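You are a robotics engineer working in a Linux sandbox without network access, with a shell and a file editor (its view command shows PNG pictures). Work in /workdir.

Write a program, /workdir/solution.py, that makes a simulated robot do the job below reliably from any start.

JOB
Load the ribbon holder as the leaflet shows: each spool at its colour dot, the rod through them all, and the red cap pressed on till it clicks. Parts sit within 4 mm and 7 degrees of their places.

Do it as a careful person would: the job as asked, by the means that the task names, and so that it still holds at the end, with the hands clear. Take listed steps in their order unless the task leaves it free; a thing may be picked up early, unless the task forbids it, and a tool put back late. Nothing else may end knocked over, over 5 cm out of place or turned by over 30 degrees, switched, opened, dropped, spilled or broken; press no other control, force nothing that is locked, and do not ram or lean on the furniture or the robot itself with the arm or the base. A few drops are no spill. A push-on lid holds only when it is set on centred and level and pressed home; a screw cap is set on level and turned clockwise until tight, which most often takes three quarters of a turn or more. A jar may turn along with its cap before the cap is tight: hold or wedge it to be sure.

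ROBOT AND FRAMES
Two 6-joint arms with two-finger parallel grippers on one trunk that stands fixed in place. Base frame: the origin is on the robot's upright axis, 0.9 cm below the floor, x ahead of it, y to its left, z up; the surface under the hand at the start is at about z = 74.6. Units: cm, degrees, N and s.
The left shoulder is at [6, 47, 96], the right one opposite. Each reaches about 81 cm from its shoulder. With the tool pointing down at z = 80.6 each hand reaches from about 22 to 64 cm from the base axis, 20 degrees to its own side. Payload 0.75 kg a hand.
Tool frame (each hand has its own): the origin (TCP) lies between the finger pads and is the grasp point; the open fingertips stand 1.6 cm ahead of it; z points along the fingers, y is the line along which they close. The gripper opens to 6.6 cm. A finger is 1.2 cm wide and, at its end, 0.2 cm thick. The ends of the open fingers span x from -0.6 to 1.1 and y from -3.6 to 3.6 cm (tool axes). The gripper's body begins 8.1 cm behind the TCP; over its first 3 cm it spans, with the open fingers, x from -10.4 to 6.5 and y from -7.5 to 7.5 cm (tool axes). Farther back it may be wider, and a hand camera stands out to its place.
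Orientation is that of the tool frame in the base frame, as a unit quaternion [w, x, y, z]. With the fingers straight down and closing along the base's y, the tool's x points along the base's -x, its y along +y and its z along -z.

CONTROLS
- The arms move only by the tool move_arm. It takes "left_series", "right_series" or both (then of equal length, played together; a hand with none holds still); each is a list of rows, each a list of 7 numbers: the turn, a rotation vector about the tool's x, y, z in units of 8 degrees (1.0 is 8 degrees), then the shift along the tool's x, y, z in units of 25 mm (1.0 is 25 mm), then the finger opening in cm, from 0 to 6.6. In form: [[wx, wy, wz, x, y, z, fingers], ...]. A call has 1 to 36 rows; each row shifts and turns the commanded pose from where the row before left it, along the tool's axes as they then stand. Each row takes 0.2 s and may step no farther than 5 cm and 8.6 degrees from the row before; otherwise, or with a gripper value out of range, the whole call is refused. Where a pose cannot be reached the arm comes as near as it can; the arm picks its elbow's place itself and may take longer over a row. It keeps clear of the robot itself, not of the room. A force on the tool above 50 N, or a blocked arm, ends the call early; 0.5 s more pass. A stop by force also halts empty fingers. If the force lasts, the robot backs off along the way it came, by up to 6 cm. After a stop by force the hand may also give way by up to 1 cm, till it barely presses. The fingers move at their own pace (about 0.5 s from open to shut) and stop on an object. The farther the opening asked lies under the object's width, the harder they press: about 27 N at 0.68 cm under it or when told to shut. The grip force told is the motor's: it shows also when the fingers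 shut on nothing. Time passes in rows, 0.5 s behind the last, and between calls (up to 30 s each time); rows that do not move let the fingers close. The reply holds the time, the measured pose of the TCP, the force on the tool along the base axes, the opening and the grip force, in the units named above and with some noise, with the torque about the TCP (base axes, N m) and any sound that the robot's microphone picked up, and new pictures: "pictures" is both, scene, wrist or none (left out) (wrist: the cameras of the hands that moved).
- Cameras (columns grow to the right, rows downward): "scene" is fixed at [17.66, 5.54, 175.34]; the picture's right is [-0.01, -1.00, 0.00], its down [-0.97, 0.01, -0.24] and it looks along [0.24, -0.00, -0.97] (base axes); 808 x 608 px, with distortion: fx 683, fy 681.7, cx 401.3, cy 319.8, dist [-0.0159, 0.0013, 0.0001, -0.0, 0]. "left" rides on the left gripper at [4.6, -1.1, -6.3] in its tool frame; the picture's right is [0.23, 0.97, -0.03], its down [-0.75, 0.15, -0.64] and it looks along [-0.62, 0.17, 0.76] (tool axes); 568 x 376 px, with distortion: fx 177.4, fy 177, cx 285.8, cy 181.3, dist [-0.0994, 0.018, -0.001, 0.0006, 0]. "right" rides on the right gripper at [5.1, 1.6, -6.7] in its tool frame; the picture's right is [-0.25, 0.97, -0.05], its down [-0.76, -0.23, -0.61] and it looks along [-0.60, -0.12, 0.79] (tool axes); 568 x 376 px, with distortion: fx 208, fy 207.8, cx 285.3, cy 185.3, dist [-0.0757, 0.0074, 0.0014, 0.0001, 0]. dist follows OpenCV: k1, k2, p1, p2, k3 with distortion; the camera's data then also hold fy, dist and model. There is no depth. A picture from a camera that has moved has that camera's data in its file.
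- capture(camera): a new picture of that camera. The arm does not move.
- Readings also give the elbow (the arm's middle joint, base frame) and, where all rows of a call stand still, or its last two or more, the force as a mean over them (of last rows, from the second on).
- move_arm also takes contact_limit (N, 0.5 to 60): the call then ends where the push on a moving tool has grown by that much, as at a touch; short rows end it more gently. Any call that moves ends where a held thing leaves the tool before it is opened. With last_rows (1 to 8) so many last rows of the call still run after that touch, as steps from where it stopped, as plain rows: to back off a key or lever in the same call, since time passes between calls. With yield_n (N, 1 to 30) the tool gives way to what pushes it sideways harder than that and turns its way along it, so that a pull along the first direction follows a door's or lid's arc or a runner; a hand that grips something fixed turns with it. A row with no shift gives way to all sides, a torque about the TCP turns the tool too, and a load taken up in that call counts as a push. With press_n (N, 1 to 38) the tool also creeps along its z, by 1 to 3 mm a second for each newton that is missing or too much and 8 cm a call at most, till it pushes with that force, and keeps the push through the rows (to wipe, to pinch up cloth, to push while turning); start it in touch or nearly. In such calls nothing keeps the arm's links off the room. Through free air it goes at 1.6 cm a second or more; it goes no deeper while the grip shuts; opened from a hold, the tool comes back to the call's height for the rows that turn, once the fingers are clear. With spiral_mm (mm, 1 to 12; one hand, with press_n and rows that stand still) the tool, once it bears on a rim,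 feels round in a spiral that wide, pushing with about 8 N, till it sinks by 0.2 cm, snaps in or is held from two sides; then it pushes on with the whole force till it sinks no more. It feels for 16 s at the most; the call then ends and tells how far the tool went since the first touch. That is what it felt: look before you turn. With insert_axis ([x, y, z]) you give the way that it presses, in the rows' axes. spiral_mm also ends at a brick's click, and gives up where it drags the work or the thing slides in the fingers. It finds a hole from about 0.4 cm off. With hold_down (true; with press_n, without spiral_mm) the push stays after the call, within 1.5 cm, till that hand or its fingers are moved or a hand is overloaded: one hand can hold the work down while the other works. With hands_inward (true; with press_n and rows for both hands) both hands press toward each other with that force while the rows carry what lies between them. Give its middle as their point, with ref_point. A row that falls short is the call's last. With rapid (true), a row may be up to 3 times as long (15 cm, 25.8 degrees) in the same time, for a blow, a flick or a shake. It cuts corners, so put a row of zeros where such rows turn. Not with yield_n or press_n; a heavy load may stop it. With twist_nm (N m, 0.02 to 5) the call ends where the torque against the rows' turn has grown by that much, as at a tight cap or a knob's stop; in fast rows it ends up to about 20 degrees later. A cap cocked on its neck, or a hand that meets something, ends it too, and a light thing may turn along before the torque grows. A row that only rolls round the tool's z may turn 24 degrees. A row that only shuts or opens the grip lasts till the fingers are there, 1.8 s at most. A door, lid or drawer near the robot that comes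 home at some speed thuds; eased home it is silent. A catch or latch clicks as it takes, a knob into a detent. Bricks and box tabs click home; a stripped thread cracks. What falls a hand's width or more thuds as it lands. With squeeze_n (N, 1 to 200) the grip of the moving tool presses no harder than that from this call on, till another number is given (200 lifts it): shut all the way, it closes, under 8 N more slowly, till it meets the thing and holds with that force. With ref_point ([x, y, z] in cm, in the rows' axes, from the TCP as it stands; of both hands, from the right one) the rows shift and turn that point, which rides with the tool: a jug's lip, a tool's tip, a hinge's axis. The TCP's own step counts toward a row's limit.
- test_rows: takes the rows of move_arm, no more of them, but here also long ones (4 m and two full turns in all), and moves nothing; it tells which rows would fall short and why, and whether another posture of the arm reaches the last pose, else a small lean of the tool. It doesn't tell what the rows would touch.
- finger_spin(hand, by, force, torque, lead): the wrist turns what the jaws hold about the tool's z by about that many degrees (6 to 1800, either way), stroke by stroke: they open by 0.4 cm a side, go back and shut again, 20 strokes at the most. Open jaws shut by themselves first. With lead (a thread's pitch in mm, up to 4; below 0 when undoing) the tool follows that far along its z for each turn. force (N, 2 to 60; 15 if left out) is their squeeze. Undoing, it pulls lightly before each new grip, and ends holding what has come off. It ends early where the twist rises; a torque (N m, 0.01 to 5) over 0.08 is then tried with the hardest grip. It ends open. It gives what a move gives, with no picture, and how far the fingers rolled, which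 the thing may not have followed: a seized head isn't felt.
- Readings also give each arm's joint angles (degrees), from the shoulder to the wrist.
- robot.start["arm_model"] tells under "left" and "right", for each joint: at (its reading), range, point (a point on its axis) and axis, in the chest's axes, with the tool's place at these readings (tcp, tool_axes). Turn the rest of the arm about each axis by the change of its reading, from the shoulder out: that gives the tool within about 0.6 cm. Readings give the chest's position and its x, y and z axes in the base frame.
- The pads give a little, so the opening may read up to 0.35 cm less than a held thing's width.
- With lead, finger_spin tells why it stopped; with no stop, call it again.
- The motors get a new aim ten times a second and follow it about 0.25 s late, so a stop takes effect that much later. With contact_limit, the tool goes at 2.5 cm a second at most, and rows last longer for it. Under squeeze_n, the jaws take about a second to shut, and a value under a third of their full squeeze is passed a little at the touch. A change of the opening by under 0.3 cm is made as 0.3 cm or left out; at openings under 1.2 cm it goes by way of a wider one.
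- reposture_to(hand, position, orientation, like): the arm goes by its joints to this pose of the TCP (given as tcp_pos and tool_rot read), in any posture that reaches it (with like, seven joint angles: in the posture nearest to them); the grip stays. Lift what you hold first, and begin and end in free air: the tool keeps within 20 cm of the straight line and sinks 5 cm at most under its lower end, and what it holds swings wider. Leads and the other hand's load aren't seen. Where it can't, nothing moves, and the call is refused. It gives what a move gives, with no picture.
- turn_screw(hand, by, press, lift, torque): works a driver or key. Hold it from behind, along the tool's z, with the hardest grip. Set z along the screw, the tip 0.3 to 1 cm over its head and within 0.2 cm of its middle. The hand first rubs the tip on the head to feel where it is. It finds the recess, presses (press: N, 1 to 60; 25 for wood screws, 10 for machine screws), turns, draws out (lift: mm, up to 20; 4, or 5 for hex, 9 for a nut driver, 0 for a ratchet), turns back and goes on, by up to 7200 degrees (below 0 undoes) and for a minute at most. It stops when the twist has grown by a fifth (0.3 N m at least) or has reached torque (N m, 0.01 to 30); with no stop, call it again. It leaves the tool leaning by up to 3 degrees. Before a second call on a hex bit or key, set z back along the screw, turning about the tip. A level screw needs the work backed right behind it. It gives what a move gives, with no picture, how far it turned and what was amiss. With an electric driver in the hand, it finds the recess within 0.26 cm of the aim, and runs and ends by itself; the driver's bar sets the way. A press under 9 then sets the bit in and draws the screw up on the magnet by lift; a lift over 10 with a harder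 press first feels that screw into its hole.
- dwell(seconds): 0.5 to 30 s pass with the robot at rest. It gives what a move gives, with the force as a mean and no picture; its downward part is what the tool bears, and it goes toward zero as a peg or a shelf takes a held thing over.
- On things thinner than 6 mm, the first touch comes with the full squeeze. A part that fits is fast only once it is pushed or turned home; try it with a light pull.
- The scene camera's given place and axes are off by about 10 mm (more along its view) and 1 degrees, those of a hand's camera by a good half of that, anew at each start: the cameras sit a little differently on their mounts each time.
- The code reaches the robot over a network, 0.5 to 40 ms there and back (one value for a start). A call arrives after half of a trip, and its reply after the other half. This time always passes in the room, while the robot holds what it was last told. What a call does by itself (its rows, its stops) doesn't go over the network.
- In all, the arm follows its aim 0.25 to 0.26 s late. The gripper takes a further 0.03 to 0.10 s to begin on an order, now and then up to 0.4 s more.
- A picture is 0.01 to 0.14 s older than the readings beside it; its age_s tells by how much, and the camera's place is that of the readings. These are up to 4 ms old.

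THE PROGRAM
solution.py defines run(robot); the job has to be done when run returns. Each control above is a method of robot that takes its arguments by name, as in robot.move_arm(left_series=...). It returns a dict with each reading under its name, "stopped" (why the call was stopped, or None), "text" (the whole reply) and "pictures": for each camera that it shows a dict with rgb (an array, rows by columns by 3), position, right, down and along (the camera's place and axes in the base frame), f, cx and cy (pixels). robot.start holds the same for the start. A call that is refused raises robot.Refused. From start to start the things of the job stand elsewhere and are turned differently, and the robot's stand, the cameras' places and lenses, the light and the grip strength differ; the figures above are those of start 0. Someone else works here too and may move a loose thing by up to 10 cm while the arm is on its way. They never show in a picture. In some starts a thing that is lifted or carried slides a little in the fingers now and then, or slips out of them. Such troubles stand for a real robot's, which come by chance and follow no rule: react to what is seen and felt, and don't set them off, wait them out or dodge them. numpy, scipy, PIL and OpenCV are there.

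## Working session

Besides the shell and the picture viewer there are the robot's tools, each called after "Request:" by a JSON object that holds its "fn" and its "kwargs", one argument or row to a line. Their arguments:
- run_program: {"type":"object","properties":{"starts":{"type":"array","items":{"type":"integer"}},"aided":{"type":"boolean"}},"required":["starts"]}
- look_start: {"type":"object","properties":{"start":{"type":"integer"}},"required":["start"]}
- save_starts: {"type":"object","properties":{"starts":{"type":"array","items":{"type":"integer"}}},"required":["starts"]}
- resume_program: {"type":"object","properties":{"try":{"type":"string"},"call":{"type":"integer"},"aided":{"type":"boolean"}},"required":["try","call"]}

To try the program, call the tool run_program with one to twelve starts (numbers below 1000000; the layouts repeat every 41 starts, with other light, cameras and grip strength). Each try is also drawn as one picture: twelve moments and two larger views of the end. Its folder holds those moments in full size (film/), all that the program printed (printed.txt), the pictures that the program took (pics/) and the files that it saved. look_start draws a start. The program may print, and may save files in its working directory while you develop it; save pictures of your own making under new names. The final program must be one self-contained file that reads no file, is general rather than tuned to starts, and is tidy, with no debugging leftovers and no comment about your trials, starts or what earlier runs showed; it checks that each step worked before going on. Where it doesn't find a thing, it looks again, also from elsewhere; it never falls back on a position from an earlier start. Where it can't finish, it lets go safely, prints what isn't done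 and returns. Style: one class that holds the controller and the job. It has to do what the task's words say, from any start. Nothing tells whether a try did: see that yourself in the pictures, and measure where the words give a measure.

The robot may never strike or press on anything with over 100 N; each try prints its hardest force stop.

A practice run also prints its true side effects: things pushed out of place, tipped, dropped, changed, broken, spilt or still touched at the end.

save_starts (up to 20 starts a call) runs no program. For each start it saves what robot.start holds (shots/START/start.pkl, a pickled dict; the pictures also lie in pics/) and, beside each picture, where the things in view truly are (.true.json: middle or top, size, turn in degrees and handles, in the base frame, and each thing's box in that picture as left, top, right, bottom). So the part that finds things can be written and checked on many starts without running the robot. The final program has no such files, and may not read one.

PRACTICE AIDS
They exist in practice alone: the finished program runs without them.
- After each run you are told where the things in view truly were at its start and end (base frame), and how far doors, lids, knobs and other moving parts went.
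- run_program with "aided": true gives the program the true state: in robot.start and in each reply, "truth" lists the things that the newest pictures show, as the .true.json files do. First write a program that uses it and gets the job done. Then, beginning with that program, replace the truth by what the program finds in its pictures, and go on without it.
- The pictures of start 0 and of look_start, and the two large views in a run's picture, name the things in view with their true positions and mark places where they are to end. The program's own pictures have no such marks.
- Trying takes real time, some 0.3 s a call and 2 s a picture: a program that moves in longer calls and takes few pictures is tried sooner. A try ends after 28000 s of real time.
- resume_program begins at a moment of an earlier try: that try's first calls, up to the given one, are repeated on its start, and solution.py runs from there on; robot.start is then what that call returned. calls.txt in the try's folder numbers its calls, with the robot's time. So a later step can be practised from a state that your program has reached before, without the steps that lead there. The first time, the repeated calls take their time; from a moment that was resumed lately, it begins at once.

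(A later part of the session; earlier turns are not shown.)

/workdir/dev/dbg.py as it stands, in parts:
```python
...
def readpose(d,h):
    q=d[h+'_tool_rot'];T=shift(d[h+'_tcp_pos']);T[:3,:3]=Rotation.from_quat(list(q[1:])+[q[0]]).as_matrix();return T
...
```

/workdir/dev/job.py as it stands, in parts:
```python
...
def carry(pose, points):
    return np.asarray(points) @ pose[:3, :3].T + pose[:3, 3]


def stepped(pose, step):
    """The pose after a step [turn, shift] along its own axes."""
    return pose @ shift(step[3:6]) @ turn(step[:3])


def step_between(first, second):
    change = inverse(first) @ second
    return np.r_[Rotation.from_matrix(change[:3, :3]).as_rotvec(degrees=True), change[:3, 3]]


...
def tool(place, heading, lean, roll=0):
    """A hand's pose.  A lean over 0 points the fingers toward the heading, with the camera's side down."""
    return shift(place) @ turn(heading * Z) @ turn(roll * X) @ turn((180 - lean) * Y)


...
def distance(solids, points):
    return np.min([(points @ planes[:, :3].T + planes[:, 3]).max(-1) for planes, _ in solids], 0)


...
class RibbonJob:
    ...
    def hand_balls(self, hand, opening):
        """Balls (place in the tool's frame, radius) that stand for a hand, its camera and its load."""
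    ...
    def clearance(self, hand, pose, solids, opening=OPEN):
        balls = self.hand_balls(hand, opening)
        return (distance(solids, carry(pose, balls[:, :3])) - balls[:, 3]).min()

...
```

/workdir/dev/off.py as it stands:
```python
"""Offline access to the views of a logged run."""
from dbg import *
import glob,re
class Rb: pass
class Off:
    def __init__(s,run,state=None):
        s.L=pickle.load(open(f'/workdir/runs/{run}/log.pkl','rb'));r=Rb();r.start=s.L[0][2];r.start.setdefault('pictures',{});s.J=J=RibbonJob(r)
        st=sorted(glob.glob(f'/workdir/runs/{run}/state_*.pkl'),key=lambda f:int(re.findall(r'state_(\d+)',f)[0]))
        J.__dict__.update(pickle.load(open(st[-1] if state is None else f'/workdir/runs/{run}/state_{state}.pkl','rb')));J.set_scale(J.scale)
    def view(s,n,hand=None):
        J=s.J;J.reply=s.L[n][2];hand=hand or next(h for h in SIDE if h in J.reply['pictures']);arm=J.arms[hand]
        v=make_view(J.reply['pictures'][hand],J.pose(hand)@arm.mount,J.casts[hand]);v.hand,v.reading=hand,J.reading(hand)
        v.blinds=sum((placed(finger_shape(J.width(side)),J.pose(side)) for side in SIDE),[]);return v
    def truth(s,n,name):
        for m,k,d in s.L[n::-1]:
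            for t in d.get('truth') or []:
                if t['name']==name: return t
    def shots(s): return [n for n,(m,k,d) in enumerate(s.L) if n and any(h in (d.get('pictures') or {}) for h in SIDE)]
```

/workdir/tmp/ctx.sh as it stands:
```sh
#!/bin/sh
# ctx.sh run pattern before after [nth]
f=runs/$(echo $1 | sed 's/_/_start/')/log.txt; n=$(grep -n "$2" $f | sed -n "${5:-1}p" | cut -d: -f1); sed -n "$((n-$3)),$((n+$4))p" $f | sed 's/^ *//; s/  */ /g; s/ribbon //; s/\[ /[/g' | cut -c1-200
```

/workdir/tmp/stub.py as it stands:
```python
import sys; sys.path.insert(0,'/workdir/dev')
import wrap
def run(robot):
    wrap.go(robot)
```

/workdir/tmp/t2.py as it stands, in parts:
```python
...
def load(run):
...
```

```bash
cd /workdir && sh tmp/ctx.sh 018_106 "in the way" 62 3 | grep -v " x [0-9]"; echo; grep -n "~.*cap" runs/018_start106/log.txt | cut -c1-140
```

```text
fit 310 c300 cap 23 0.35 at [25.31 -10.64 71.4 ] ax -132.4/-0.2 d [0. 0.15 2.56 -0.11 -0.19 0.18] err [0.21 0.26 0.7 ] true yaw 0.0 tilt 90
fit 311 c300 cap 29 0.45 at [24.56 -11.07 71.23] ax -135.9/0.1 d [-0. -0.05 -0.87 0.02 -0.13 0.01] err [-0.54 -0.17 0.53] true yaw 0.0 tilt 90
fit 312 c300 cap 18 0.28 at [24.95 -10.99 71.27] ax -134.1/0.1 d [0. -0.11 0.89 0.04 0.02 0.05] err [-0.15 -0.09 0.57] true yaw 0.0 tilt 90
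fit 313 c300 cap 24 0.38 at [25.2 -10.83 71.16] ax -118.1/-0.0 d [-0. 0.05 1.89 -0.03 0.03 -0.06] err [0.1 0.07 0.46] true yaw 0.0 tilt 90
fit 314 c300 cap 30 0.47 at [25.25 -10.63 71.36] ax -118.0/-0.2 d [-0. 0.15 2.03 -0.1 -0.07 0.14] err [0.15 0.27 0.66] true yaw 0.0 tilt 90
fit 315 c300 cap 24 0.38 at [24.79 -11.14 71.18] ax -116.3/-0.0 d [0. 0.04 3.72 -0.02 0.02 -0.05] err [-0.31 -0.24 0.48] true yaw 0.0 tilt 90
fit 316 c300 cap 30 0.47 at [24.93 -10.96 71.23] ax -116.8/0.0 d [-0. -0. 3.19 0.02 -0.02 0.01] err [-0.17 -0.06 0.53] true yaw 0.0 tilt 90
fit 317 c300 cap 64 0.98 at [25.1 -10.75 71.23] ax -94.0/-0.3 d [-0. 0.29 11.04 -0.11 0.01 0.01] err [0. 0.15 0.53] true yaw 0.0 tilt 90
fit 318 c300 cap 57 0.89 at [25.13 -10.65 71.26] ax -95.3/0.0 d [0. -0.01 9.65 -0.08 -0.05 0.04] err [0.03 0.25 0.56] true yaw 0.0 tilt 90
fit 319 c300 cap 53 0.83 at [24.83 -11.24 71.26] ax -96.9/0.1 d [0. -0.08 8.08 0.1 -0.01 0.04] err [-0.27 -0.34 0.56] true yaw 0.0 tilt 90
fit 320 c300 cap 57 0.90 at [25.03 -10.98 71.17] ax -96.9/-0.2 d [-0. 0.19 8.06 -0.06 -0.04 -0.05] err [-0.07 -0.08 0.47] true yaw 0.0 tilt 90
fit 321 c300 cap 64 1.00 at [25.11 -10.75 71.22] ax -90.5/-0.2 d [-0. 0.2 -0.55 -0.1 -0.05 0. ] err [0.01 0.15 0.52] true yaw 0.0 tilt 90
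fit 322 c300 cap 64 1.00 at [25.15 -10.69 71.22] ax -90.5/-0.1 d [-0. 0.13 -0.51 -0.06 -0.01 0. ] err [0.05 0.21 0.52] true yaw 0.0 tilt 90
fit 323 c300 cap 59 0.92 at [24.88 -11.18 71.2 ] ax -89.5/0.0 d [0. -0.04 0.49 0.03 0.02 -0.03] err [-0.22 -0.28 0.5 ] true yaw 0.0 tilt 90
fit 324 c300 cap 58 0.91 at [25.05 -10.99 71.17] ax -91.5/-0.1 d [-0. 0.05 -1.49 -0.06 -0.01 -0.05] err [-0.05 -0.09 0.47] true yaw 0.0 tilt 90
fit 325 c300 cap 61 0.95 at [25.14 -10.73 71.31] ax -85.4/-0.2 d [-0. 0.15 -10.4 -0.12 0.01 0.09] err [0.04 0.17 0.61] true yaw 0.0 tilt 90
fit 326 c300 cap 57 0.89 at [25.16 -10.67 71.27] ax -85.8/-0.2 d [-0. 0.18 -10.84 -0.08 0.02 0.05] err [0.06 0.23 0.57] true yaw 0.0 tilt 90
fit 327 c300 cap 58 0.91 at [24.9 -11.19 71.21] ax -83.0/-0.1 d [0. 0.14 -8.01 0.02 -0.07 -0.01] err [-0.2 -0.29 0.51] true yaw 0.0 tilt 90
fit 328 c300 cap 48 0.76 at [25.08 -11.01 71.18] ax -83.5/0.1 d [-0. -0.06 -8.5 -0.03 0.02 -0.04] err [-0.02 -0.11 0.48] true yaw 0.0 tilt 90
fit 329 c300 cap 21 0.33 at [25.05 -10.86 71.2 ] ax -62.8/0.0 d [-0. -0. -2.76 0. -0.02 -0.02] err [-0.05 0.04 0.5 ] true yaw 0.0 tilt 90
fit 330 c300 cap 35 0.55 at [24.98 -10.69 71.28] ax -60.9/-0.0 d [0. 0.01 -0.87 -0.09 -0.04 0.06] err [-0.12 0.21 0.58] true yaw 0.0 tilt 90
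fit 331 c300 cap 29 0.45 at [24.93 -11.24 71.3 ] ax -64.2/-0.0 d [0. 0.04 -4.18 0.15 -0.13 0.08] err [-0.17 -0.34 0.6 ] true yaw 0.0 tilt 90
fit 332 c300 cap 23 0.36 at [25.16 -10.98 71.16] ax -62.8/0.0 d [0. -0.01 -2.77 -0.06 0.03 -0.06] err [0.06 -0.08 0.46] true yaw 0.0 tilt 90
fit 333 c300 cap 18 0.28 at [25.11 -10.9 71.28] ax -45.8/0.0 d [-0. -0.03 -0.76 -0. 0.07 0.06] err [0.01 0. 0.58] true yaw 0.0 tilt 90
fit 334 c300 cap 30 0.47 at [24.94 -10.7 71.33] ax -47.4/0.1 d [-0. -0.07 -2.42 -0.19 0.02 0.11] err [-0.16 0.2 0.63] true yaw 0.0 tilt 90
fit 335 c300 cap 26 0.41 at [25.12 -11.12 71.28] ax -45.1/0.1 d [-0. -0.1 -0.15 0.09 -0.01 0.06] err [0.02 -0.22 0.58] true yaw 0.0 tilt 90
fit 336 c300 cap 22 0.34 at [25.37 -10.99 71.26] ax -45.1/0.0 d [-0. -0.04 -0.06 0.1 0.05 0.04] err [0.27 -0.09 0.56] true yaw 0.0 tilt 90
fit 337 c300 cap 21 0.33 at [25.18 -10.9 71.27] ax -28.1/0.0 d [0. -0.03 1.88 0.05 -0.03 0.05] err [0.08 -0. 0.57] true yaw 0.0 tilt 90
fit 338 c300 cap 29 0.45 at [24.94 -10.89 71.18] ax -30.9/0.1 d [-0. -0.08 -0.9 -0.13 -0. -0.04] err [-0.16 0.01 0.48] true yaw 0.0 tilt 90
fit 339 c300 cap 17 0.27 at [25.04 -11.06 71.35] ax -30.1/0.3 d [0. -0.26 -0.06 0.04 -0.11 0.13] err [-0.06 -0.16 0.65] true yaw 0.0 tilt 90
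fit 340 c300 cap 21 0.33 at [25.3 -10.83 71.19] ax -28.9/-0.0 d [0. 0.03 1.07 -0.02 0.13 -0.03] err [0.2 0.07 0.49] true yaw 0.0 tilt 90
fit 341 c300 cap 27 0.42 at [25.14 -10.79 71.26] ax -13.1/-0.1 d [-0. 0.06 1.88 -0.04 0.06 0.04] err [0.04 0.11 0.56] true yaw 0.0 tilt 90
fit 342 c300 cap 22 0.34 at [25.29 -10.54 71.05] ax -11.9/-0.0 d [-0. 0.01 3.14 0.03 0.02 -0.18] err [0.19 0.36 0.35] true yaw 0.0 tilt 90
fit 343 c300 cap 19 0.30 at [24.9 -10.92 71.3 ] ax -11.1/-0.0 d [0. 0.03 3.95 -0.04 -0.09 0.07] err [-0.2 -0.02 0.6 ] true yaw 0.0 tilt 90
fit 344 c300 cap 22 0.34 at [25.04 -10.64 71.08] ax -11.5/-0.1 d [0. 0.11 3.5 -0.14 0.08 -0.15] err [-0.06 0.26 0.38] true yaw 0.0 tilt 90
fit 345 c300 cap 64 1.00 at [25.1 -10.75 71.22] ax -90.7/-0.4 d [-0. 0.18 -0.1 0. -0. -0. ] err [0. 0.15 0.52] true yaw 0.0 tilt 90
fit 346 c300 cap 64 1.00 at [25.15 -10.68 71.24] ax -90.8/-0.3 d [-0. 0.12 -0.26 -0.01 -0. 0.01] err [0.05 0.22 0.54] true yaw 0.0 tilt 90
fit 347 c300 cap 59 0.92 at [24.88 -11.18 71.19] ax -89.3/0.1 d [0. -0.04 0.18 -0. 0. -0. ] err [-0.22 -0.28 0.49] true yaw 0.0 tilt 90
fit 348 c300 cap 59 0.92 at [25.04 -10.98 71.15] ax -91.9/-0.1 d [0. 0.06 -0.42 -0.01 -0.01 -0.02] err [-0.06 -0.08 0.45] true yaw 0.0 tilt 90
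find -> .
[300] fetch(cap,['right'],.)
[300] pick(right,cap,.,[25.11 -11.88 71.73])
[300] travel(right,[25.85 -15.36 76.56]) ..301 miss [0.21 -0.34 -0.19] [-0.72 -0.66 -0.15] F [-2.6, -4.0, 4.1]
fit 349 c302 cap 54 0.84 at [24.96 -10.89 70.99] ax -92.0/-0.3 d [-0. 0.22 -0.06 -0.08 -0.05 -0.17] err [-0.14 0.01 0.29] true yaw 0.0 tilt 90
[302] slide(right,[25.58 -14.42 75.18]) ..303 miss [0. 0.02 0.04] [-0.05 -0.16 0.05] F [-2.5, -3.5, 4.5]
[303] settle(right,[25.4 -13.55 73.97],[0.18 -0.87 1.21],0.15) ..304 miss [0.01 0.02 0.09] [0.03 -0.01 0.18] F [-1.9, -3.5, 5.0]
fit 350 c305 cap 53 0.83 at [25.02 -10.9 71.09] ax -91.8/-0.6 d [-0. 0.23 0.22 0. 0.04 0.11] err [-0.08 0. 0.39] true yaw 0.0 tilt 90
[305] slide(right,[25.28 -12.69 72.86],0.50) ..306 miss [-0.03 -0.02 0.09] [-0.27 0.05 0.21] F [-1.6, -3.0, 5.1]
[306] slide(right,[25.1 -11.81 71.66],0.50) ..307 miss [-0. 0.03 0.07] [-0.18 0.08 0.08] F [-1.6, -5.5, 6.9]
[307] open_to(right,0.89,0.40) -> 1.99
fetch -> right
[308] line_up(right,left)
~[309] rod end cap [25.2, -10.8, 70.6] -> [24.9, -11.1, 71.0] yaw -1.0 tilt 90
[309] !! None {'right hand out of reach, approached as far as the arm can': "row 1 (row 1: the arm would meet the robot's body; short by 0.3 cm and 0.0 degrees)"}
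[308] slide(right,[25.1 -11.81 74.66]) ..309 miss [-0.17 -0.03 -2.7 ] [0.26 -0.4 -0.42] F [3.4, 2.9, -7.1]
~[310] rod end cap [24.9, -11.1, 71.0] -> [24.7, -11.1, 74.7] yaw -1.0 tilt 90
[310] !! None {'right hand out of reach, approached as far as the arm can': "row 2 (row 2: the arm would meet the robot's body; short by 0.7 cm and 0.0 degrees)"}
[309] travel(right,[35.99 -11.51 74.56]) ..310 miss [-11.22 -0.35 1.12] [8.9 0.28 5.47] F [3.3, 2.9, -7.3]
~[311] rod end cap [24.7, -11.1, 74.7] -> [26.9, -10.6, 74.1] yaw -3.0 tilt 88
[311] relax(right)
~[312] rod end cap [26.9, -10.6, 74.1] -> [25.2, -10.5, 74.1] yaw -2.0 tilt 87
[312] !! None {'right hand out of reach, approached as far as the arm can': "row 1 (row 1: the arm would meet the robot's body; short by 2.0 cm and 2.0 degrees)"}
RAISED something is in the way of the right hand in settle
Trouble: something is in the way of the right hand.
[312] work()
[312] put_down(right,[25.1 -11.81 71.66])

702:      ~[283] rod end cap [23.5, -3.1, 71.3] -> [23.6, -3.4, 74.1] yaw -4.0 tilt 90
704:      ~[284] rod end cap [23.6, -3.4, 74.1] -> [26.9, -10.9, 72.8] yaw 6.0 tilt 91
706:      ~[285] rod end cap [26.9, -10.9, 72.8] -> [26.9, -11.1, 70.8] yaw 8.0 tilt 91
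710:      ~[287] rod end cap [26.9, -11.0, 70.7] -> [25.1, -10.9, 70.7] yaw 0.0 tilt 90
848:      ~[309] rod end cap [25.2, -10.8, 70.6] -> [24.9, -11.1, 71.0] yaw -1.0 tilt 90
851:      ~[310] rod end cap [24.9, -11.1, 71.0] -> [24.7, -11.1, 74.7] yaw -1.0 tilt 90
854:      ~[311] rod end cap [24.7, -11.1, 74.7] -> [26.9, -10.6, 74.1] yaw -3.0 tilt 88
856:      ~[312] rod end cap [26.9, -10.6, 74.1] -> [25.2, -10.5, 74.1] yaw -2.0 tilt 87
862:      ~[313] rod end cap [25.2, -10.5, 74.1] -> [24.9, -10.5, 74.7] yaw -2.0 tilt 88
865:      ~[314] rod end cap [24.9, -10.5, 74.7] -> [23.4, -10.9, 77.2] yaw -2.0 tilt 90
871:      ~[316] rod end cap [23.5, -10.9, 77.0] -> [20.3, -10.9, 84.0] yaw 0.0 tilt 88
873:      ~[317] rod end cap [20.3, -10.9, 84.0] -> [20.2, -11.1, 70.7] yaw 0.0 tilt 90
```

```bash
cd /workdir && sh tmp/ctx.sh 018_105 "did not get" 12 3; sh tmp/ctx.sh 018_105 "did not get" 12 1 3; grep -n "open_to(left" runs/018_start105/log.txt | tail -8
```

```text
[215] fetch(rod,['left'],.)
[215] lay_ready(rod,['left'],.)
[215] relocate(rod,.,.,None)
[215] pick(left,rod,.,[38. 16.09 77.24])
[215] travel(left,[38. 16.1 83.24]) ..216 miss [0.38 0.17 -0.07] [0.73 -0.08 0.77] F [2.4, -0.6, 3.1]
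fit 123 c217 rod 55 0.90 at [38.65 3.75 76.3 ] ax 92.5/0.2 d [0. -0.36 0.12 0.06 -0.13 0.03] err [1.12 -0.05 0.43] true yaw -178.0 tilt 90
[217] slide(left,[38.1 16.12 81.84]) ..218 miss [0.02 0.07 -0.17] [0.04 -0.52 0.13] F [0.2, -0.1, 2.6]
[218] settle(left,[38.1 16.13 80.34],[0. -0.01 1.5 ],0.15) ..220 miss [-0.03 -0.03 -0.01] [-0.23 -0.06 0.17] F [1.8, -1.8, 1.9]
fit 124 c221 rod 51 0.88 at [38.68 3.5 76.35] ax 92.4/0.8 d [-0. -0.64 -0.17 -0.26 -0.01 0.05] err [1.17 -0.3 0.55] true yaw -178.0 tilt 90
[221] slide(left,[38.17 15.85 79.03],0.50) ..222 miss [-0.09 -0.04 0.01] [-0.02 0.18 -0.02] F [-5.8, 6.1, 2.7]
[222] slide(left,[38.16 15.87 77.53],0.50) ..223 miss [-0.06 -0.02 0.01] [0.16 0.16 -0.06] F [2.4, -0.4, 3.6]
[223] open_to(left,0,0.40) -> 1.77
RAISED the fingers did not get the rod in pick
Trouble: the fingers did not get the rod.
[224] work()
[224] release(left)
[232] fetch(rod,['left'],.)
[232] lay_ready(rod,['left'],.)
[232] relocate(rod,.,.,None)
[232] pick(left,rod,.,[38.06 15.24 77.38])
[232] travel(left,[38.06 15.16 83.38]) ..234 miss [0.21 0.24 0.17] [-0.46 0.11 0.19] F [2.0, -1.5, 2.7]
fit 127 c235 rod 118 0.80 at [38.58 3.87 76.27] ax 92.6/1.1 d [0. -0.36 0.42 0.2 -0.08 0.04] err [1.04 0.06 0.51] true yaw -178.0 tilt 90
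[235] slide(left,[38.05 15.35 81.99]) ..236 miss [0.19 0.13 -0.02] [-0.12 0.23 0.09] F [0.8, -1.8, 3.3]
[236] settle(left,[38.05 15.38 80.49],[0. -0.03 1.5 ],0.15) ..237 miss [0.11 0.03 -0.03] [-0.16 -0.07 0.36] F [0.0, -2.0, 2.8]
fit 128 c238 rod 111 0.77 at [38.61 3.89 76.3 ] ax 92.8/1.7 d [0. -0.58 0.14 0.02 -0.03 0.03] err [1.05 0.08 0.62] true yaw -178.0 tilt 90
[238] slide(left,[38.06 15.4 79.13],0.50) ..239 miss [-0.05 -0.14 -0.05] [0.05 0.15 0. ] F [-6.7, 7.2, 2.0]
[239] slide(left,[38.06 15.44 77.64],0.50) ..240 miss [-0.02 -0.15 -0.13] [-0.29 0.17 0.12] F [0.8, -1.0, 2.4]
[240] open_to(left,0,0.40) -> 1.77
RAISED the fingers did not get the rod in pick
Trouble: the fingers did not get the rod.
526:      [241] open_to(left,3.37,0.31) -> 3.36
552:              [257] open_to(left,0,0.40) -> 0.69
562:                [262] open_to(left,2.29,0.31) -> 2.25
577:          [275] open_to(left,0.87,0.40) -> 1.92
644:        [310] open_to(left,3.52,0.31) -> 3.51
961:        [381] open_to(left,0.87,0.40) -> 1.95
985:        [400] open_to(left,3.55,0.31) -> 3.57
996:    [405] open_to(left,5.17,0.31) -> 5.16
```

```bash
cd /workdir && sed -n '690,713p;858,880p' runs/018_start106/log.txt | sed 's/^ *//; s/  */ /g; s/ribbon //; s/\[ /[/g' | cut -c1-220; grep -c "robot's body" runs/*/log.txt | grep -v ":0"; grep -h "out of reach, appr" runs/*/log.txt | sed 's/.*(row [0-9]*: //; s/; short.*//' | sort | uniq -c
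```

```text
[274] lay_ready(cap,['right'],.,.)
[274] relocate(cap,.,.,.)
[274] pick(right,cap,.,[23.96 -2.96 72.19])
[274] travel(right,[25. -3.01 78.1 ]) ..275 miss [0.5 0.02 -0.19] [-0.11 -1. 0.03] F [0.6, 1.7, 2.8]
fit 237 c276 cap 57 0.92 at [23.43 -2.9 71.45] ax -91.3/-0.2 d [0. -0.11 1.19 -0.03 -0.04 -0.07] err [-0.07 0.1 0.25] true yaw -1.0 tilt 90
[276] slide(right,[24.69 -2.94 76.56]) ..277 miss [-0.07 0.07 0.05] [-0.34 0.2 0.02] F [0.2, 0.6, 3.3]
[277] settle(right,[24.43 -2.93 75.09],[0.26 -0.01 1.48],0.15) ..278 miss [-0.01 0.04 0. ] [0.15 -0.18 0.25] F [0.6, 0.7, 3.0]
fit 238 c279 cap 55 0.89 at [23.43 -2.89 71.57] ax -92.3/-0.1 d [0. 0.09 -0.98 -0.01 -0.02 0.12] err [-0.07 0.11 0.37] true yaw -1.0 tilt 90
[279] slide(right,[24.17 -2.92 73.73],0.50) ..280 miss [0.08 0.1 0.02] [-0.5 0.11 0.11] F [0.6, 0.3, 3.0]
[280] slide(right,[23.91 -2.91 72.25],0.50) ..281 miss [-0.04 -0.13 -0.11] [0. 0.52 -0.12] F [-1.5, -5.3, 3.5]
[281] open_to(right,0.88,0.40) -> 1.99
[282] put_down(right,[27.03 -11.02 71.66])
~[283] rod end cap [23.5, -3.1, 71.3] -> [23.6, -3.4, 74.1] yaw -4.0 tilt 90
[282] slide(right,[23.91 -2.91 75.25]) ..283 miss [-0.02 -0.43 -0.24] [0.83 0.04 -0.77] F [3.8, 9.8, -4.8]
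~[284] rod end cap [23.6, -3.4, 74.1] -> [26.9, -10.9, 72.8] yaw 6.0 tilt 91
[283] travel(right,[27.03 -11.02 73.66]) ..284 miss [0.05 0.15 -0.03] [-0.45 0.14 0.17] F [-3.4, -5.9, 2.8]
~[285] rod end cap [26.9, -10.9, 72.8] -> [26.9, -11.1, 70.8] yaw 8.0 tilt 91
[284] slide(right,[27.03 -11.02 71.41],0.40) ..285 miss [0.05 0.05 0.23] [-0.49 -0.07 -0.19] F [-5.0, -6.1, 3.9]
[285] relax(right)
[286] release(right)
~[287] rod end cap [26.9, -11.0, 70.7] -> [25.1, -10.9, 70.7] yaw 0.0 tilt 90
[286] open_to(right,3.59,0.31) -> 3.59
[287] slide(right,[27.43 -10.98 76.61]) ..288 miss [0.29 0.13 0.32] [-0.49 -0.38 0.15] F [1.6, 1.6, -4.6]
[288] find(cap)
RAISED something is in the way of the right hand in settle
Trouble: something is in the way of the right hand.
[312] work()
[312] put_down(right,[25.1 -11.81 71.66])
~[313] rod end cap [25.2, -10.5, 74.1] -> [24.9, -10.5, 74.7] yaw -2.0 tilt 88
[313] !! None {'right hand out of reach, approached as far as the arm can': "row 1 (row 1: the arm would meet the robot's body; short by 0.6 cm and 0.0 degrees)"}
[312] slide(right,[26.88 -11.34 78.06]) ..313 miss [-2. 0.07 -2.4 ] [1.72 -0.18 1.13] F [2.8, 3.4, -7.3]
~[314] rod end cap [24.9, -10.5, 74.7] -> [23.4, -10.9, 77.2] yaw -2.0 tilt 90
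[314] !! None {'right hand out of reach, approached as far as the arm can': "row 5 (row 5: the arm would meet the robot's body; short by 1.1 cm and 0.0 degrees)"}
[313] travel(right,[25.1 -11.81 73.66]) ..314 miss [-1.75 0.16 4.43] [1.17 0. 1.06] F [2.0, 0.2, 3.8]
[315] !! None {'right hand out of reach, approached as far as the arm can': "row 1 (row 1: the arm would meet the robot's body; short by 2.1 cm and 2.0 degrees)"}
[314] slide(right,[25.1 -11.81 71.41],0.40) ..315 miss [-1.67 0.14 6.53] [0.73 -0.15 1.37] F [1.7, 1.0, 3.8]
[315] relax(right)
~[316] rod end cap [23.5, -10.9, 77.0] -> [20.3, -10.9, 84.0] yaw 0.0 tilt 88
[316] release(right)
~[317] rod end cap [20.3, -10.9, 84.0] -> [20.2, -11.1, 70.7] yaw 0.0 tilt 90
[317] !! None {'heard': 'thud'}
[316] open_to(right,3.59,0.31) -> 3.55
[317] slide(right,[23.7 -12.83 82.54]) ..318 miss [-3.91 -0.54 6.77] [3.64 -2.5 -0.15] F [-0.1, 1.1, -5.4]
[318] missing()
[318] find(holder)
[318] look_at(left,[36.42 2.95 71.82],20)
[318] travel(left,[38.1 7.73 83.63]) ..320 miss [0. -0.27 0.39] [-0.02 0.5 -0.2 ] F [-6.0, 6.4, 1.6]
runs/018_start106/log.txt:7
      7 the arm would meet the robot's body
```

View /workdir/runs/018_start106/film.png

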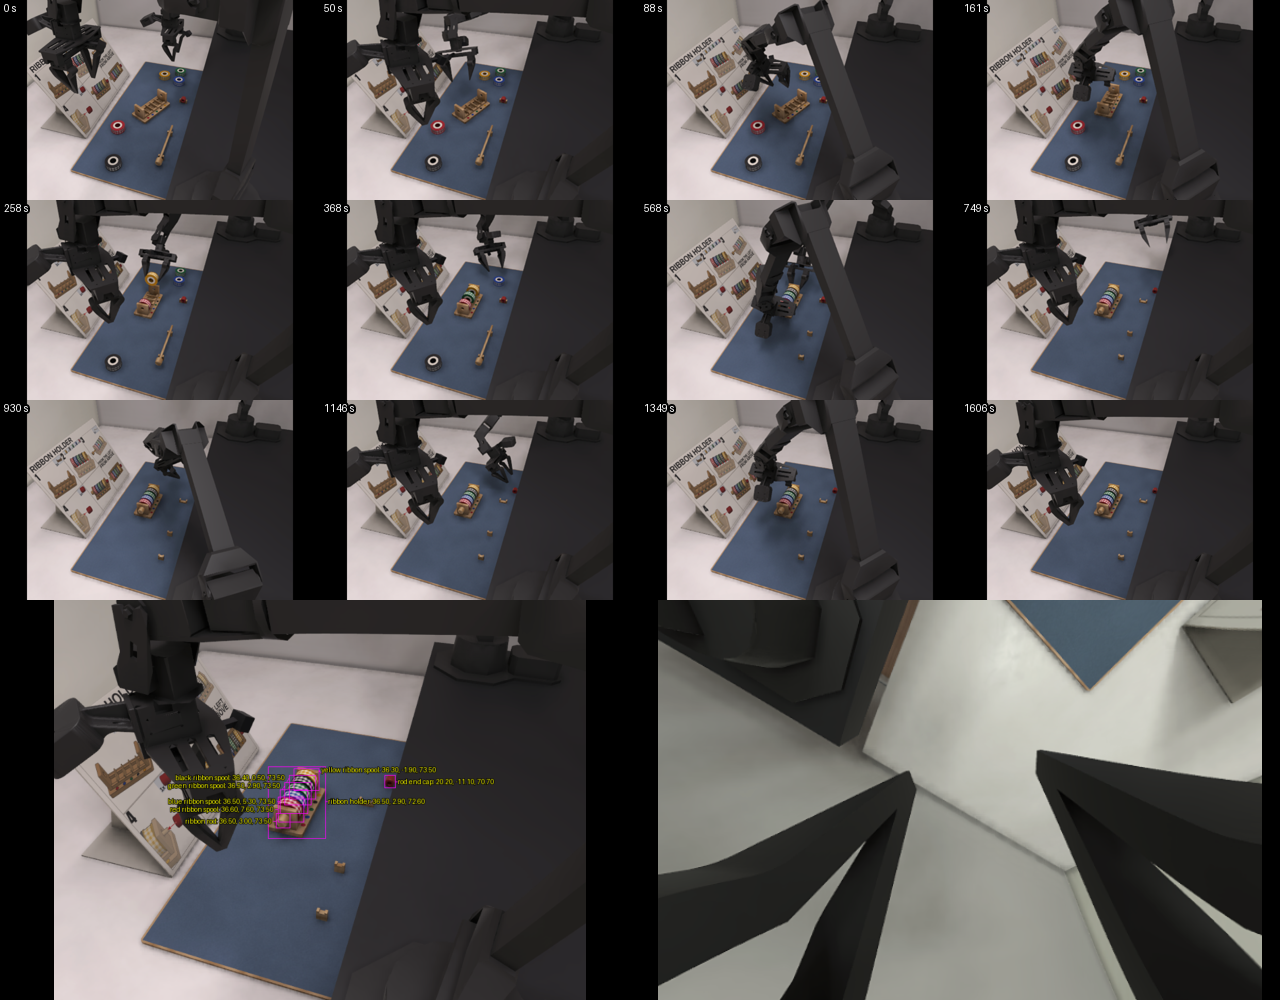

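```bash
cd /workdir && cat > tmp/q.py <<'E'
import sys,time; sys.path.insert(0,'dev')
from off import *
o=Off('018_start106');J=o.J;L=o.L
print(L[310][2]['text'][:700]);print([k for k in L[310][2] if k not in L[308][2]],L[310][2]['stopped'])
cmd=readpose(L[0][2],'right')
for n,(m,k,d) in enumerate(L[:320]):
    rows=k.get('right_series',[]);P=[cmd]
    for r in rows: P.append(stepped(P[-1],np.array(r[:6])*np.repeat([8,2.5],3)))
    cmd=P[-1]
    if n>=306 and rows:
        R=readpose(d,'right');print(n,len(rows),'dt',round(d['time_s']-L[n-1][2]['time_s'],1),'cmd',cmd[:3,3],'read',R[:3,3],'clr',round(J.clearance('right',R,TRUNK),2),[np.round(p[:3,3]-P[0][:3,3],1).tolist() for p in P[1:3]])
E
OMP_NUM_THREADS=1 python3 tmp/q.py
```

```text
time_s: 718.6
left_tcp_pos: [31.73, 41.61, 103.36]
left_tool_rot: [-0.013, -0.408, 0.912, -0.019]
left_wrist_force: [7.3, -2.2, 2.6]
left_wrist_torque: [-0.1, -0.07, -0.13]
left_gripper_width: 6.55
left_gripper_force: 0.1
left_joint angles: [9.8, -18.0, 0.0, 113.8, 2.7, 84.1, 57.7]
left_elbow: [2.49, 47.6, 126.39]
right_tcp_pos: [24.01, -11.85, 75.02]
right_tool_rot: [-0.264, 0.677, 0.671, 0.146]
right_wrist_force: [3.3, 2.9, -7.3]
right_wrist_torque: [0.03, -0.03, 0.05]
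right_gripper_width: 1.99
right_gripper_force: 28.0
right_joint angles: [48.7, 30.2, 0.0, 126.7, 86.1, 29.0, 59.2]
right_elbow: [19.31, -31.81, 118.91]
right hand out of reach, approached as far as the arm can: row 2 (row 2:
['right hand out of reach, approached as far as the arm can'] None
306 3 dt 1.3 cmd [ 24.17 -12.72  71.82] read [ 24.38 -12.68  72.3 ] clr 0.85 [[-0.1, 0.3, -0.5], [-0.1, 0.5, -0.8]]
307 3 dt 1.1 cmd [ 23.96 -11.88  70.59] read [ 24.18 -11.75  71.07] clr 0.68 [[-0.1, 0.3, -0.4], [-0.1, 0.6, -0.8]]
308 7 dt 2.5 cmd [ 23.96 -11.88  70.59] read [ 24.31 -11.58  70.96] clr 0.8 [[0.0, 0.0, 0.0], [0.0, 0.0, 0.0]]
309 4 dt 0.7 cmd [ 23.83 -12.14  74.13] read [ 24.04 -11.82  71.3 ] clr 0.63 [[-0.2, -0.3, 1.3], [-0.2, -0.3, 2.1]]
310 13 dt 1.0 cmd [ 35.47 -11.58  73.39] read [ 24.01 -11.85  75.02] clr 0.61 [[0.1, 0.0, 2.1], [-0.1, 0.1, 4.3]]
311 6 dt 1.7 cmd [ 37.84 -10.79  72.62] read [ 26.17 -11.26  74.4 ] clr 2.22 [[2.3, -0.3, -0.8], [2.3, -0.3, -0.8]]
312 3 dt 0.8 cmd [ 26.32 -11.3   74.64] read [ 24.44 -11.26  74.43] clr 0.68 [[-3.8, -0.2, 0.7], [-7.7, -0.3, 1.3]]
313 4 dt 0.7 cmd [ 26.16 -11.43  77.93] read [ 24.18 -11.23  75.01] clr 0.5 [[-0.2, -0.1, 1.1], [-0.2, -0.1, 1.8]]
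314 8 dt 1.6 cmd [ 24.23 -11.52  73.  ] read [ 22.66 -11.64  77.43] clr -0.52 [[0.1, -0.0, 2.0], [-1.0, -0.2, 3.6]]
315 6 dt 0.7 cmd [ 26.13 -11.53  69.99] read [ 22.74 -11.65  77.28] clr -0.48 [[2.0, 0.1, -1.1], [2.0, 0.0, -1.5]]
316 2 dt 0.9 cmd [ 22.88 -11.7   77.49] read [ 19.95 -11.73  84.22] clr 0.15 [[-1.6, -0.1, 3.8], [-3.3, -0.2, 7.5]]
317 9 dt 3.0 cmd [ 22.88 -11.7   77.49] read [ 19.78 -11.81  84.25] clr 0.17 [[0.0, 0.0, 0.0], [0.0, 0.0, 0.0]]
318 5 dt 1.5 cmd [ 23.22 -13.15  82.32] read [ 19.61 -13.4   88.67] clr 4.6 [[-0.0, -0.5, 1.2], [0.1, -0.7, 2.1]]
319 20 dt 4.5 cmd [ 32.67 -42.83 103.67] read [ 31.08 -41.98 110.31] clr 24.96 [[0.5, 0.5, 2.4], [1.3, -0.1, 3.6]]
```

```bash
cd /workdir && cat > solution.py <<'E'
import sys; sys.path.insert(0,'/workdir/dev')
from dbg import *
import re
def run(robot):
    out=[]
    for hand in ('right',):
        R=readpose(robot.start,hand)
        for z,(hd,ln,ro) in product((71,74,78,82),[(-90,-35,0),(-90,-35,10),(-90,-35,-10),(-90,-35,20),(-90,-35,-20),(-90,-45,0),(-90,45,0),(-45,45,0),(-135,45,0),(0,0,0),(0,-10,0),(180,10,0),(180,45,0),(135,45,0),(90,45,0),(45,-35,0),(-45,-35,0)]):
            def test(x):
                A=tool((38,-10,z),hd,ln,ro);B=tool((x,-10,z),hd,ln,ro)
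                rows=[[*map(float,step_between(a,b)/np.repeat([8,2.5],3)),6.6] for a,b in((R,A),(A,B))]
                return robot.test_rows(**{hand+'_series':rows})['text']
            t=test(14)
            if len(out)<2: print(t,test(37))
            lo,hi=14,38;ok=test(37.9)
            for _ in range(8):
                m=(lo+hi)/2;t=test(m)
                if 'body' in t: lo=m
                else: hi=m
            out.append((hand,z,hd,ln,ro,hi,ok,test(hi),test(lo)))
    pickle.dump(out,open('/workdir/tmp/body.pkl','wb'))
E
```

```text
(no output)
```

Request:
{"fn": "run_program", "kwargs": {
  "starts": [106],
  "aided": true
}}

```text
start 106: the program ran to its end; ended at 21 s after 818 calls; force stops 0; side effects: none; picture: runs/019_start106/film.png
truly, at the start (base frame, cm): ribbon holder middle [34.6, 5.4, 72.6], turned -115.0 degrees; red ribbon spool middle [42.9, 18.5, 70.6], turned -53.0 degrees; blue ribbon spool middle [28.4, -15.6, 70.6], turned 56.0 degrees; green ribbon spool middle [29.4, -23.1, 70.6], turned 169.0 degrees; black ribbon spool middle [38.0, 32.8, 70.6], turned -158.0 degrees; yellow ribbon spool middle [35.9, -18.3, 70.6], turned -93.0 degrees; ribbon rod middle [24.3, 21.4, 71.7], turned -1.0 degrees; rod end cap middle [23.6, -3.0, 71.2], turned -1.0 degrees; blue project board middle [34.2, 4.9, 70.4], turned -91.0 degrees; leaflet middle [61.9, 5.0, 82.3], turned -89.0 degrees
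truly, at the end (base frame, cm): ribbon holder middle [34.6, 5.4, 72.6], turned -115.0 degrees; red ribbon spool middle [42.9, 18.5, 70.6], turned -53.0 degrees; blue ribbon spool middle [28.4, -15.6, 70.6], turned 56.0 degrees; green ribbon spool middle [29.4, -23.1, 70.6], turned 169.0 degrees; black ribbon spool middle [38.0, 32.8, 70.6], turned -158.0 degrees; yellow ribbon spool middle [35.9, -18.3, 70.6], turned -93.0 degrees; ribbon rod middle [24.3, 21.4, 71.7], turned -1.0 degrees; rod end cap middle [23.6, -3.0, 71.2], turned -1.0 degrees; blue project board middle [34.2, 4.9, 70.4], turned -91.0 degrees; leaflet middle [61.9, 5.0, 82.3], turned -89.0 degrees
right hand would fall short: row 2 (row 2: the arm would meet the robot's body; short by 11.1 cm and 0.0 degrees; no clear posture reaches the last pose from here) every row is in reach
right hand would fall short: row 2 (row 2: the arm would meet the robot's body; short by 12.3 cm and 0.0 degrees; no clear posture reaches the last pose from here) every row is in reach
```

```bash
cd /workdir && cp tmp/stub.py solution.py; cat > tmp/q.py <<'E'
import sys,time; sys.path.insert(0,'dev')
from off import *
o=Off('018_start106',None);J=o.J
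for a in J.arms.values(): a.load=None
T={}
for hand,z,hd,ln,ro,x,ok,thi,tlo in pickle.load(open('tmp/body.pkl','rb')):
    P=tool((x,-10,z),hd,ln,ro);b=J.hand_balls(hand,OPEN);pts=carry(P,b[:,:3]);d=distance(TRUNK,pts)-b[:,3];i=d.argmin()
    T.setdefault((hd,ln,ro),[]).append(f"{x:.1f}:{d[i]:5.1f} b{i%11 if i<22 else 'c'} z{pts[i,2]:.0f}{'' if 'every' in thi else '*'}")
for k,v in T.items(): print(k,' | '.join(v))
rods=[]
for f in glob.glob('shots/*/pics/*scene.true.json')+glob.glob('shots/*/*scene.true.json'):
    import json;t=json.load(open(f));t=t if isinstance(t,list) else t.get('things',t)
    for x in t:
        if x['name'] in('ribbon rod','rod end cap'): rods.append((x['centre'][0],x['centre'][2],x['name'][-3:],f.split('/')[1]))
print(sorted(rods)[:24])
E
OMP_NUM_THREADS=1 python3 tmp/q.py
```

```text
(-90, -35, 0) 24.8: -0.0 b5 z80 | 24.8: -0.0 b5 z83 | 23.5: -0.6 b6 z84 | 22.2: -0.0 b3 z84
(-90, -35, 10) 26.0: -0.2 b5 z79 | 26.1: -0.1 b5 z82 | 25.6: -0.2 b6 z83 | 23.1: -0.7 b4 z85
(-90, -35, -10) 23.8:  0.2 b6 z78 | 23.9:  0.3 b6 z81 | 22.8: -0.5 b4 z82 | 21.7: -0.3 b3 z84
(-90, -35, 20) 27.3: -0.1 b5 z77 | 27.3: -0.1 b5 z80 | 26.9: -0.5 b5 z84 | 22.9: -1.7 b4 z84*
(-90, -35, -20) 22.7:  0.3 b4 z76 | 22.7:  0.3 b4 z79 | 22.2: -0.2 b4 z83 | 21.3:  0.3 b2 z83
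(-90, -45, 0) 24.8: -0.0 b5 z79 | 24.8: -0.0 b5 z82 | 24.8: -0.0 b6 z83 | 22.6: -0.3 b4 z85
(-90, 45, 0) 14.1: -8.3 b7 z79* | 14.1: -8.3 b4 z77* | 14.1: -6.6 b0 z77* | 22.5: -0.3 b4 z85
(-45, 45, 0) 29.2: -1.8 b10 z85 | 28.2: -0.4 b5 z79 | 27.3: -1.3 b5 z83 | 23.5: -0.3 b4 z85
(-135, 45, 0) 14.1: -6.2 b4 z74* | 14.1: -6.2 b4 z77* | 14.1: -6.2 b0 z77* | 14.1: -3.2 b1 z80*
(0, 0, 0) 23.8:  0.9 bc z77 | 23.8:  0.9 bc z80 | 20.0: -0.7 bc z84 | 18.8:  0.5 b3 z84
(0, -10, 0) 22.2:  0.5 bc z78 | 22.0:  0.2 bc z81 | 19.1:  0.0 bc z85 | 18.7:  0.5 b1 z81
(180, 10, 0) 26.1:  0.2 b8 z84 | 19.1:  0.1 b6 z83 | 18.9:  0.7 b4 z82 | 18.2:  0.6 b3 z84
(180, 45, 0) 14.1: -2.6 b3 z72* | 14.1: -3.3 b2 z74* | 14.1: -4.0 b0 z77* | 14.1: -3.2 b1 z80*
(135, 45, 0) 20.1: -0.2 b4 z74 | 20.5:  0.2 b0 z73 | 20.7:  0.4 b0 z77 | 20.7:  0.4 b0 z81
(90, 45, 0) 24.8: -0.0 b5 z76 | 24.8: -0.0 b5 z79 | 24.8: -0.0 b5 z83 | 22.6: -0.3 b4 z85
(45, -35, 0) 14.1: -6.6 b4 z75* | 14.1: -6.6 b4 z78* | 14.1: -6.4 b1 z77* | 21.0:  0.3 b4 z86
(-45, -35, 0) 21.0:  0.3 b4 z75 | 21.1:  0.4 b4 z78 | 21.0:  0.3 b4 z82 | 21.0:  0.3 b4 z86
[(23.6, 71.2, 'cap', '24'), (24.3, 71.7, 'rod', '24'), (24.8, 74.1, 'rod', '4'), (24.8, 74.1, 'rod', '45'), (25.1, 73.6, 'cap', '4'), (25.1, 73.6, 'cap', '45'), (25.4, 74.2, 'cap', '15'), (25.4, 74.2, 'cap', '56'), (26.9, 72.0, 'cap', '33'), (27.2, 73.1, 'rod', '26'), (27.4, 76.5, 'cap', '21'), (28.0, 72.5, 'rod', '33'), (28.3, 74.7, 'rod', '15'), (28.3, 74.7, 'rod', '56'), (28.3, 76.1, 'cap', '35'), (28.6, 72.3, 'rod', '37'), (29.1, 71.9, 'cap', '11'), (29.1, 71.9, 'cap', '52'), (29.1, 77.0, 'rod', '21'), (29.3, 74.2, 'rod', '17'), (29.3, 74.2, 'rod', '58'), (29.3, 75.3, 'rod', '12'), (29.3, 75.3, 'rod', '53'), (29.6, 72.6, 'cap', '26')]
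```

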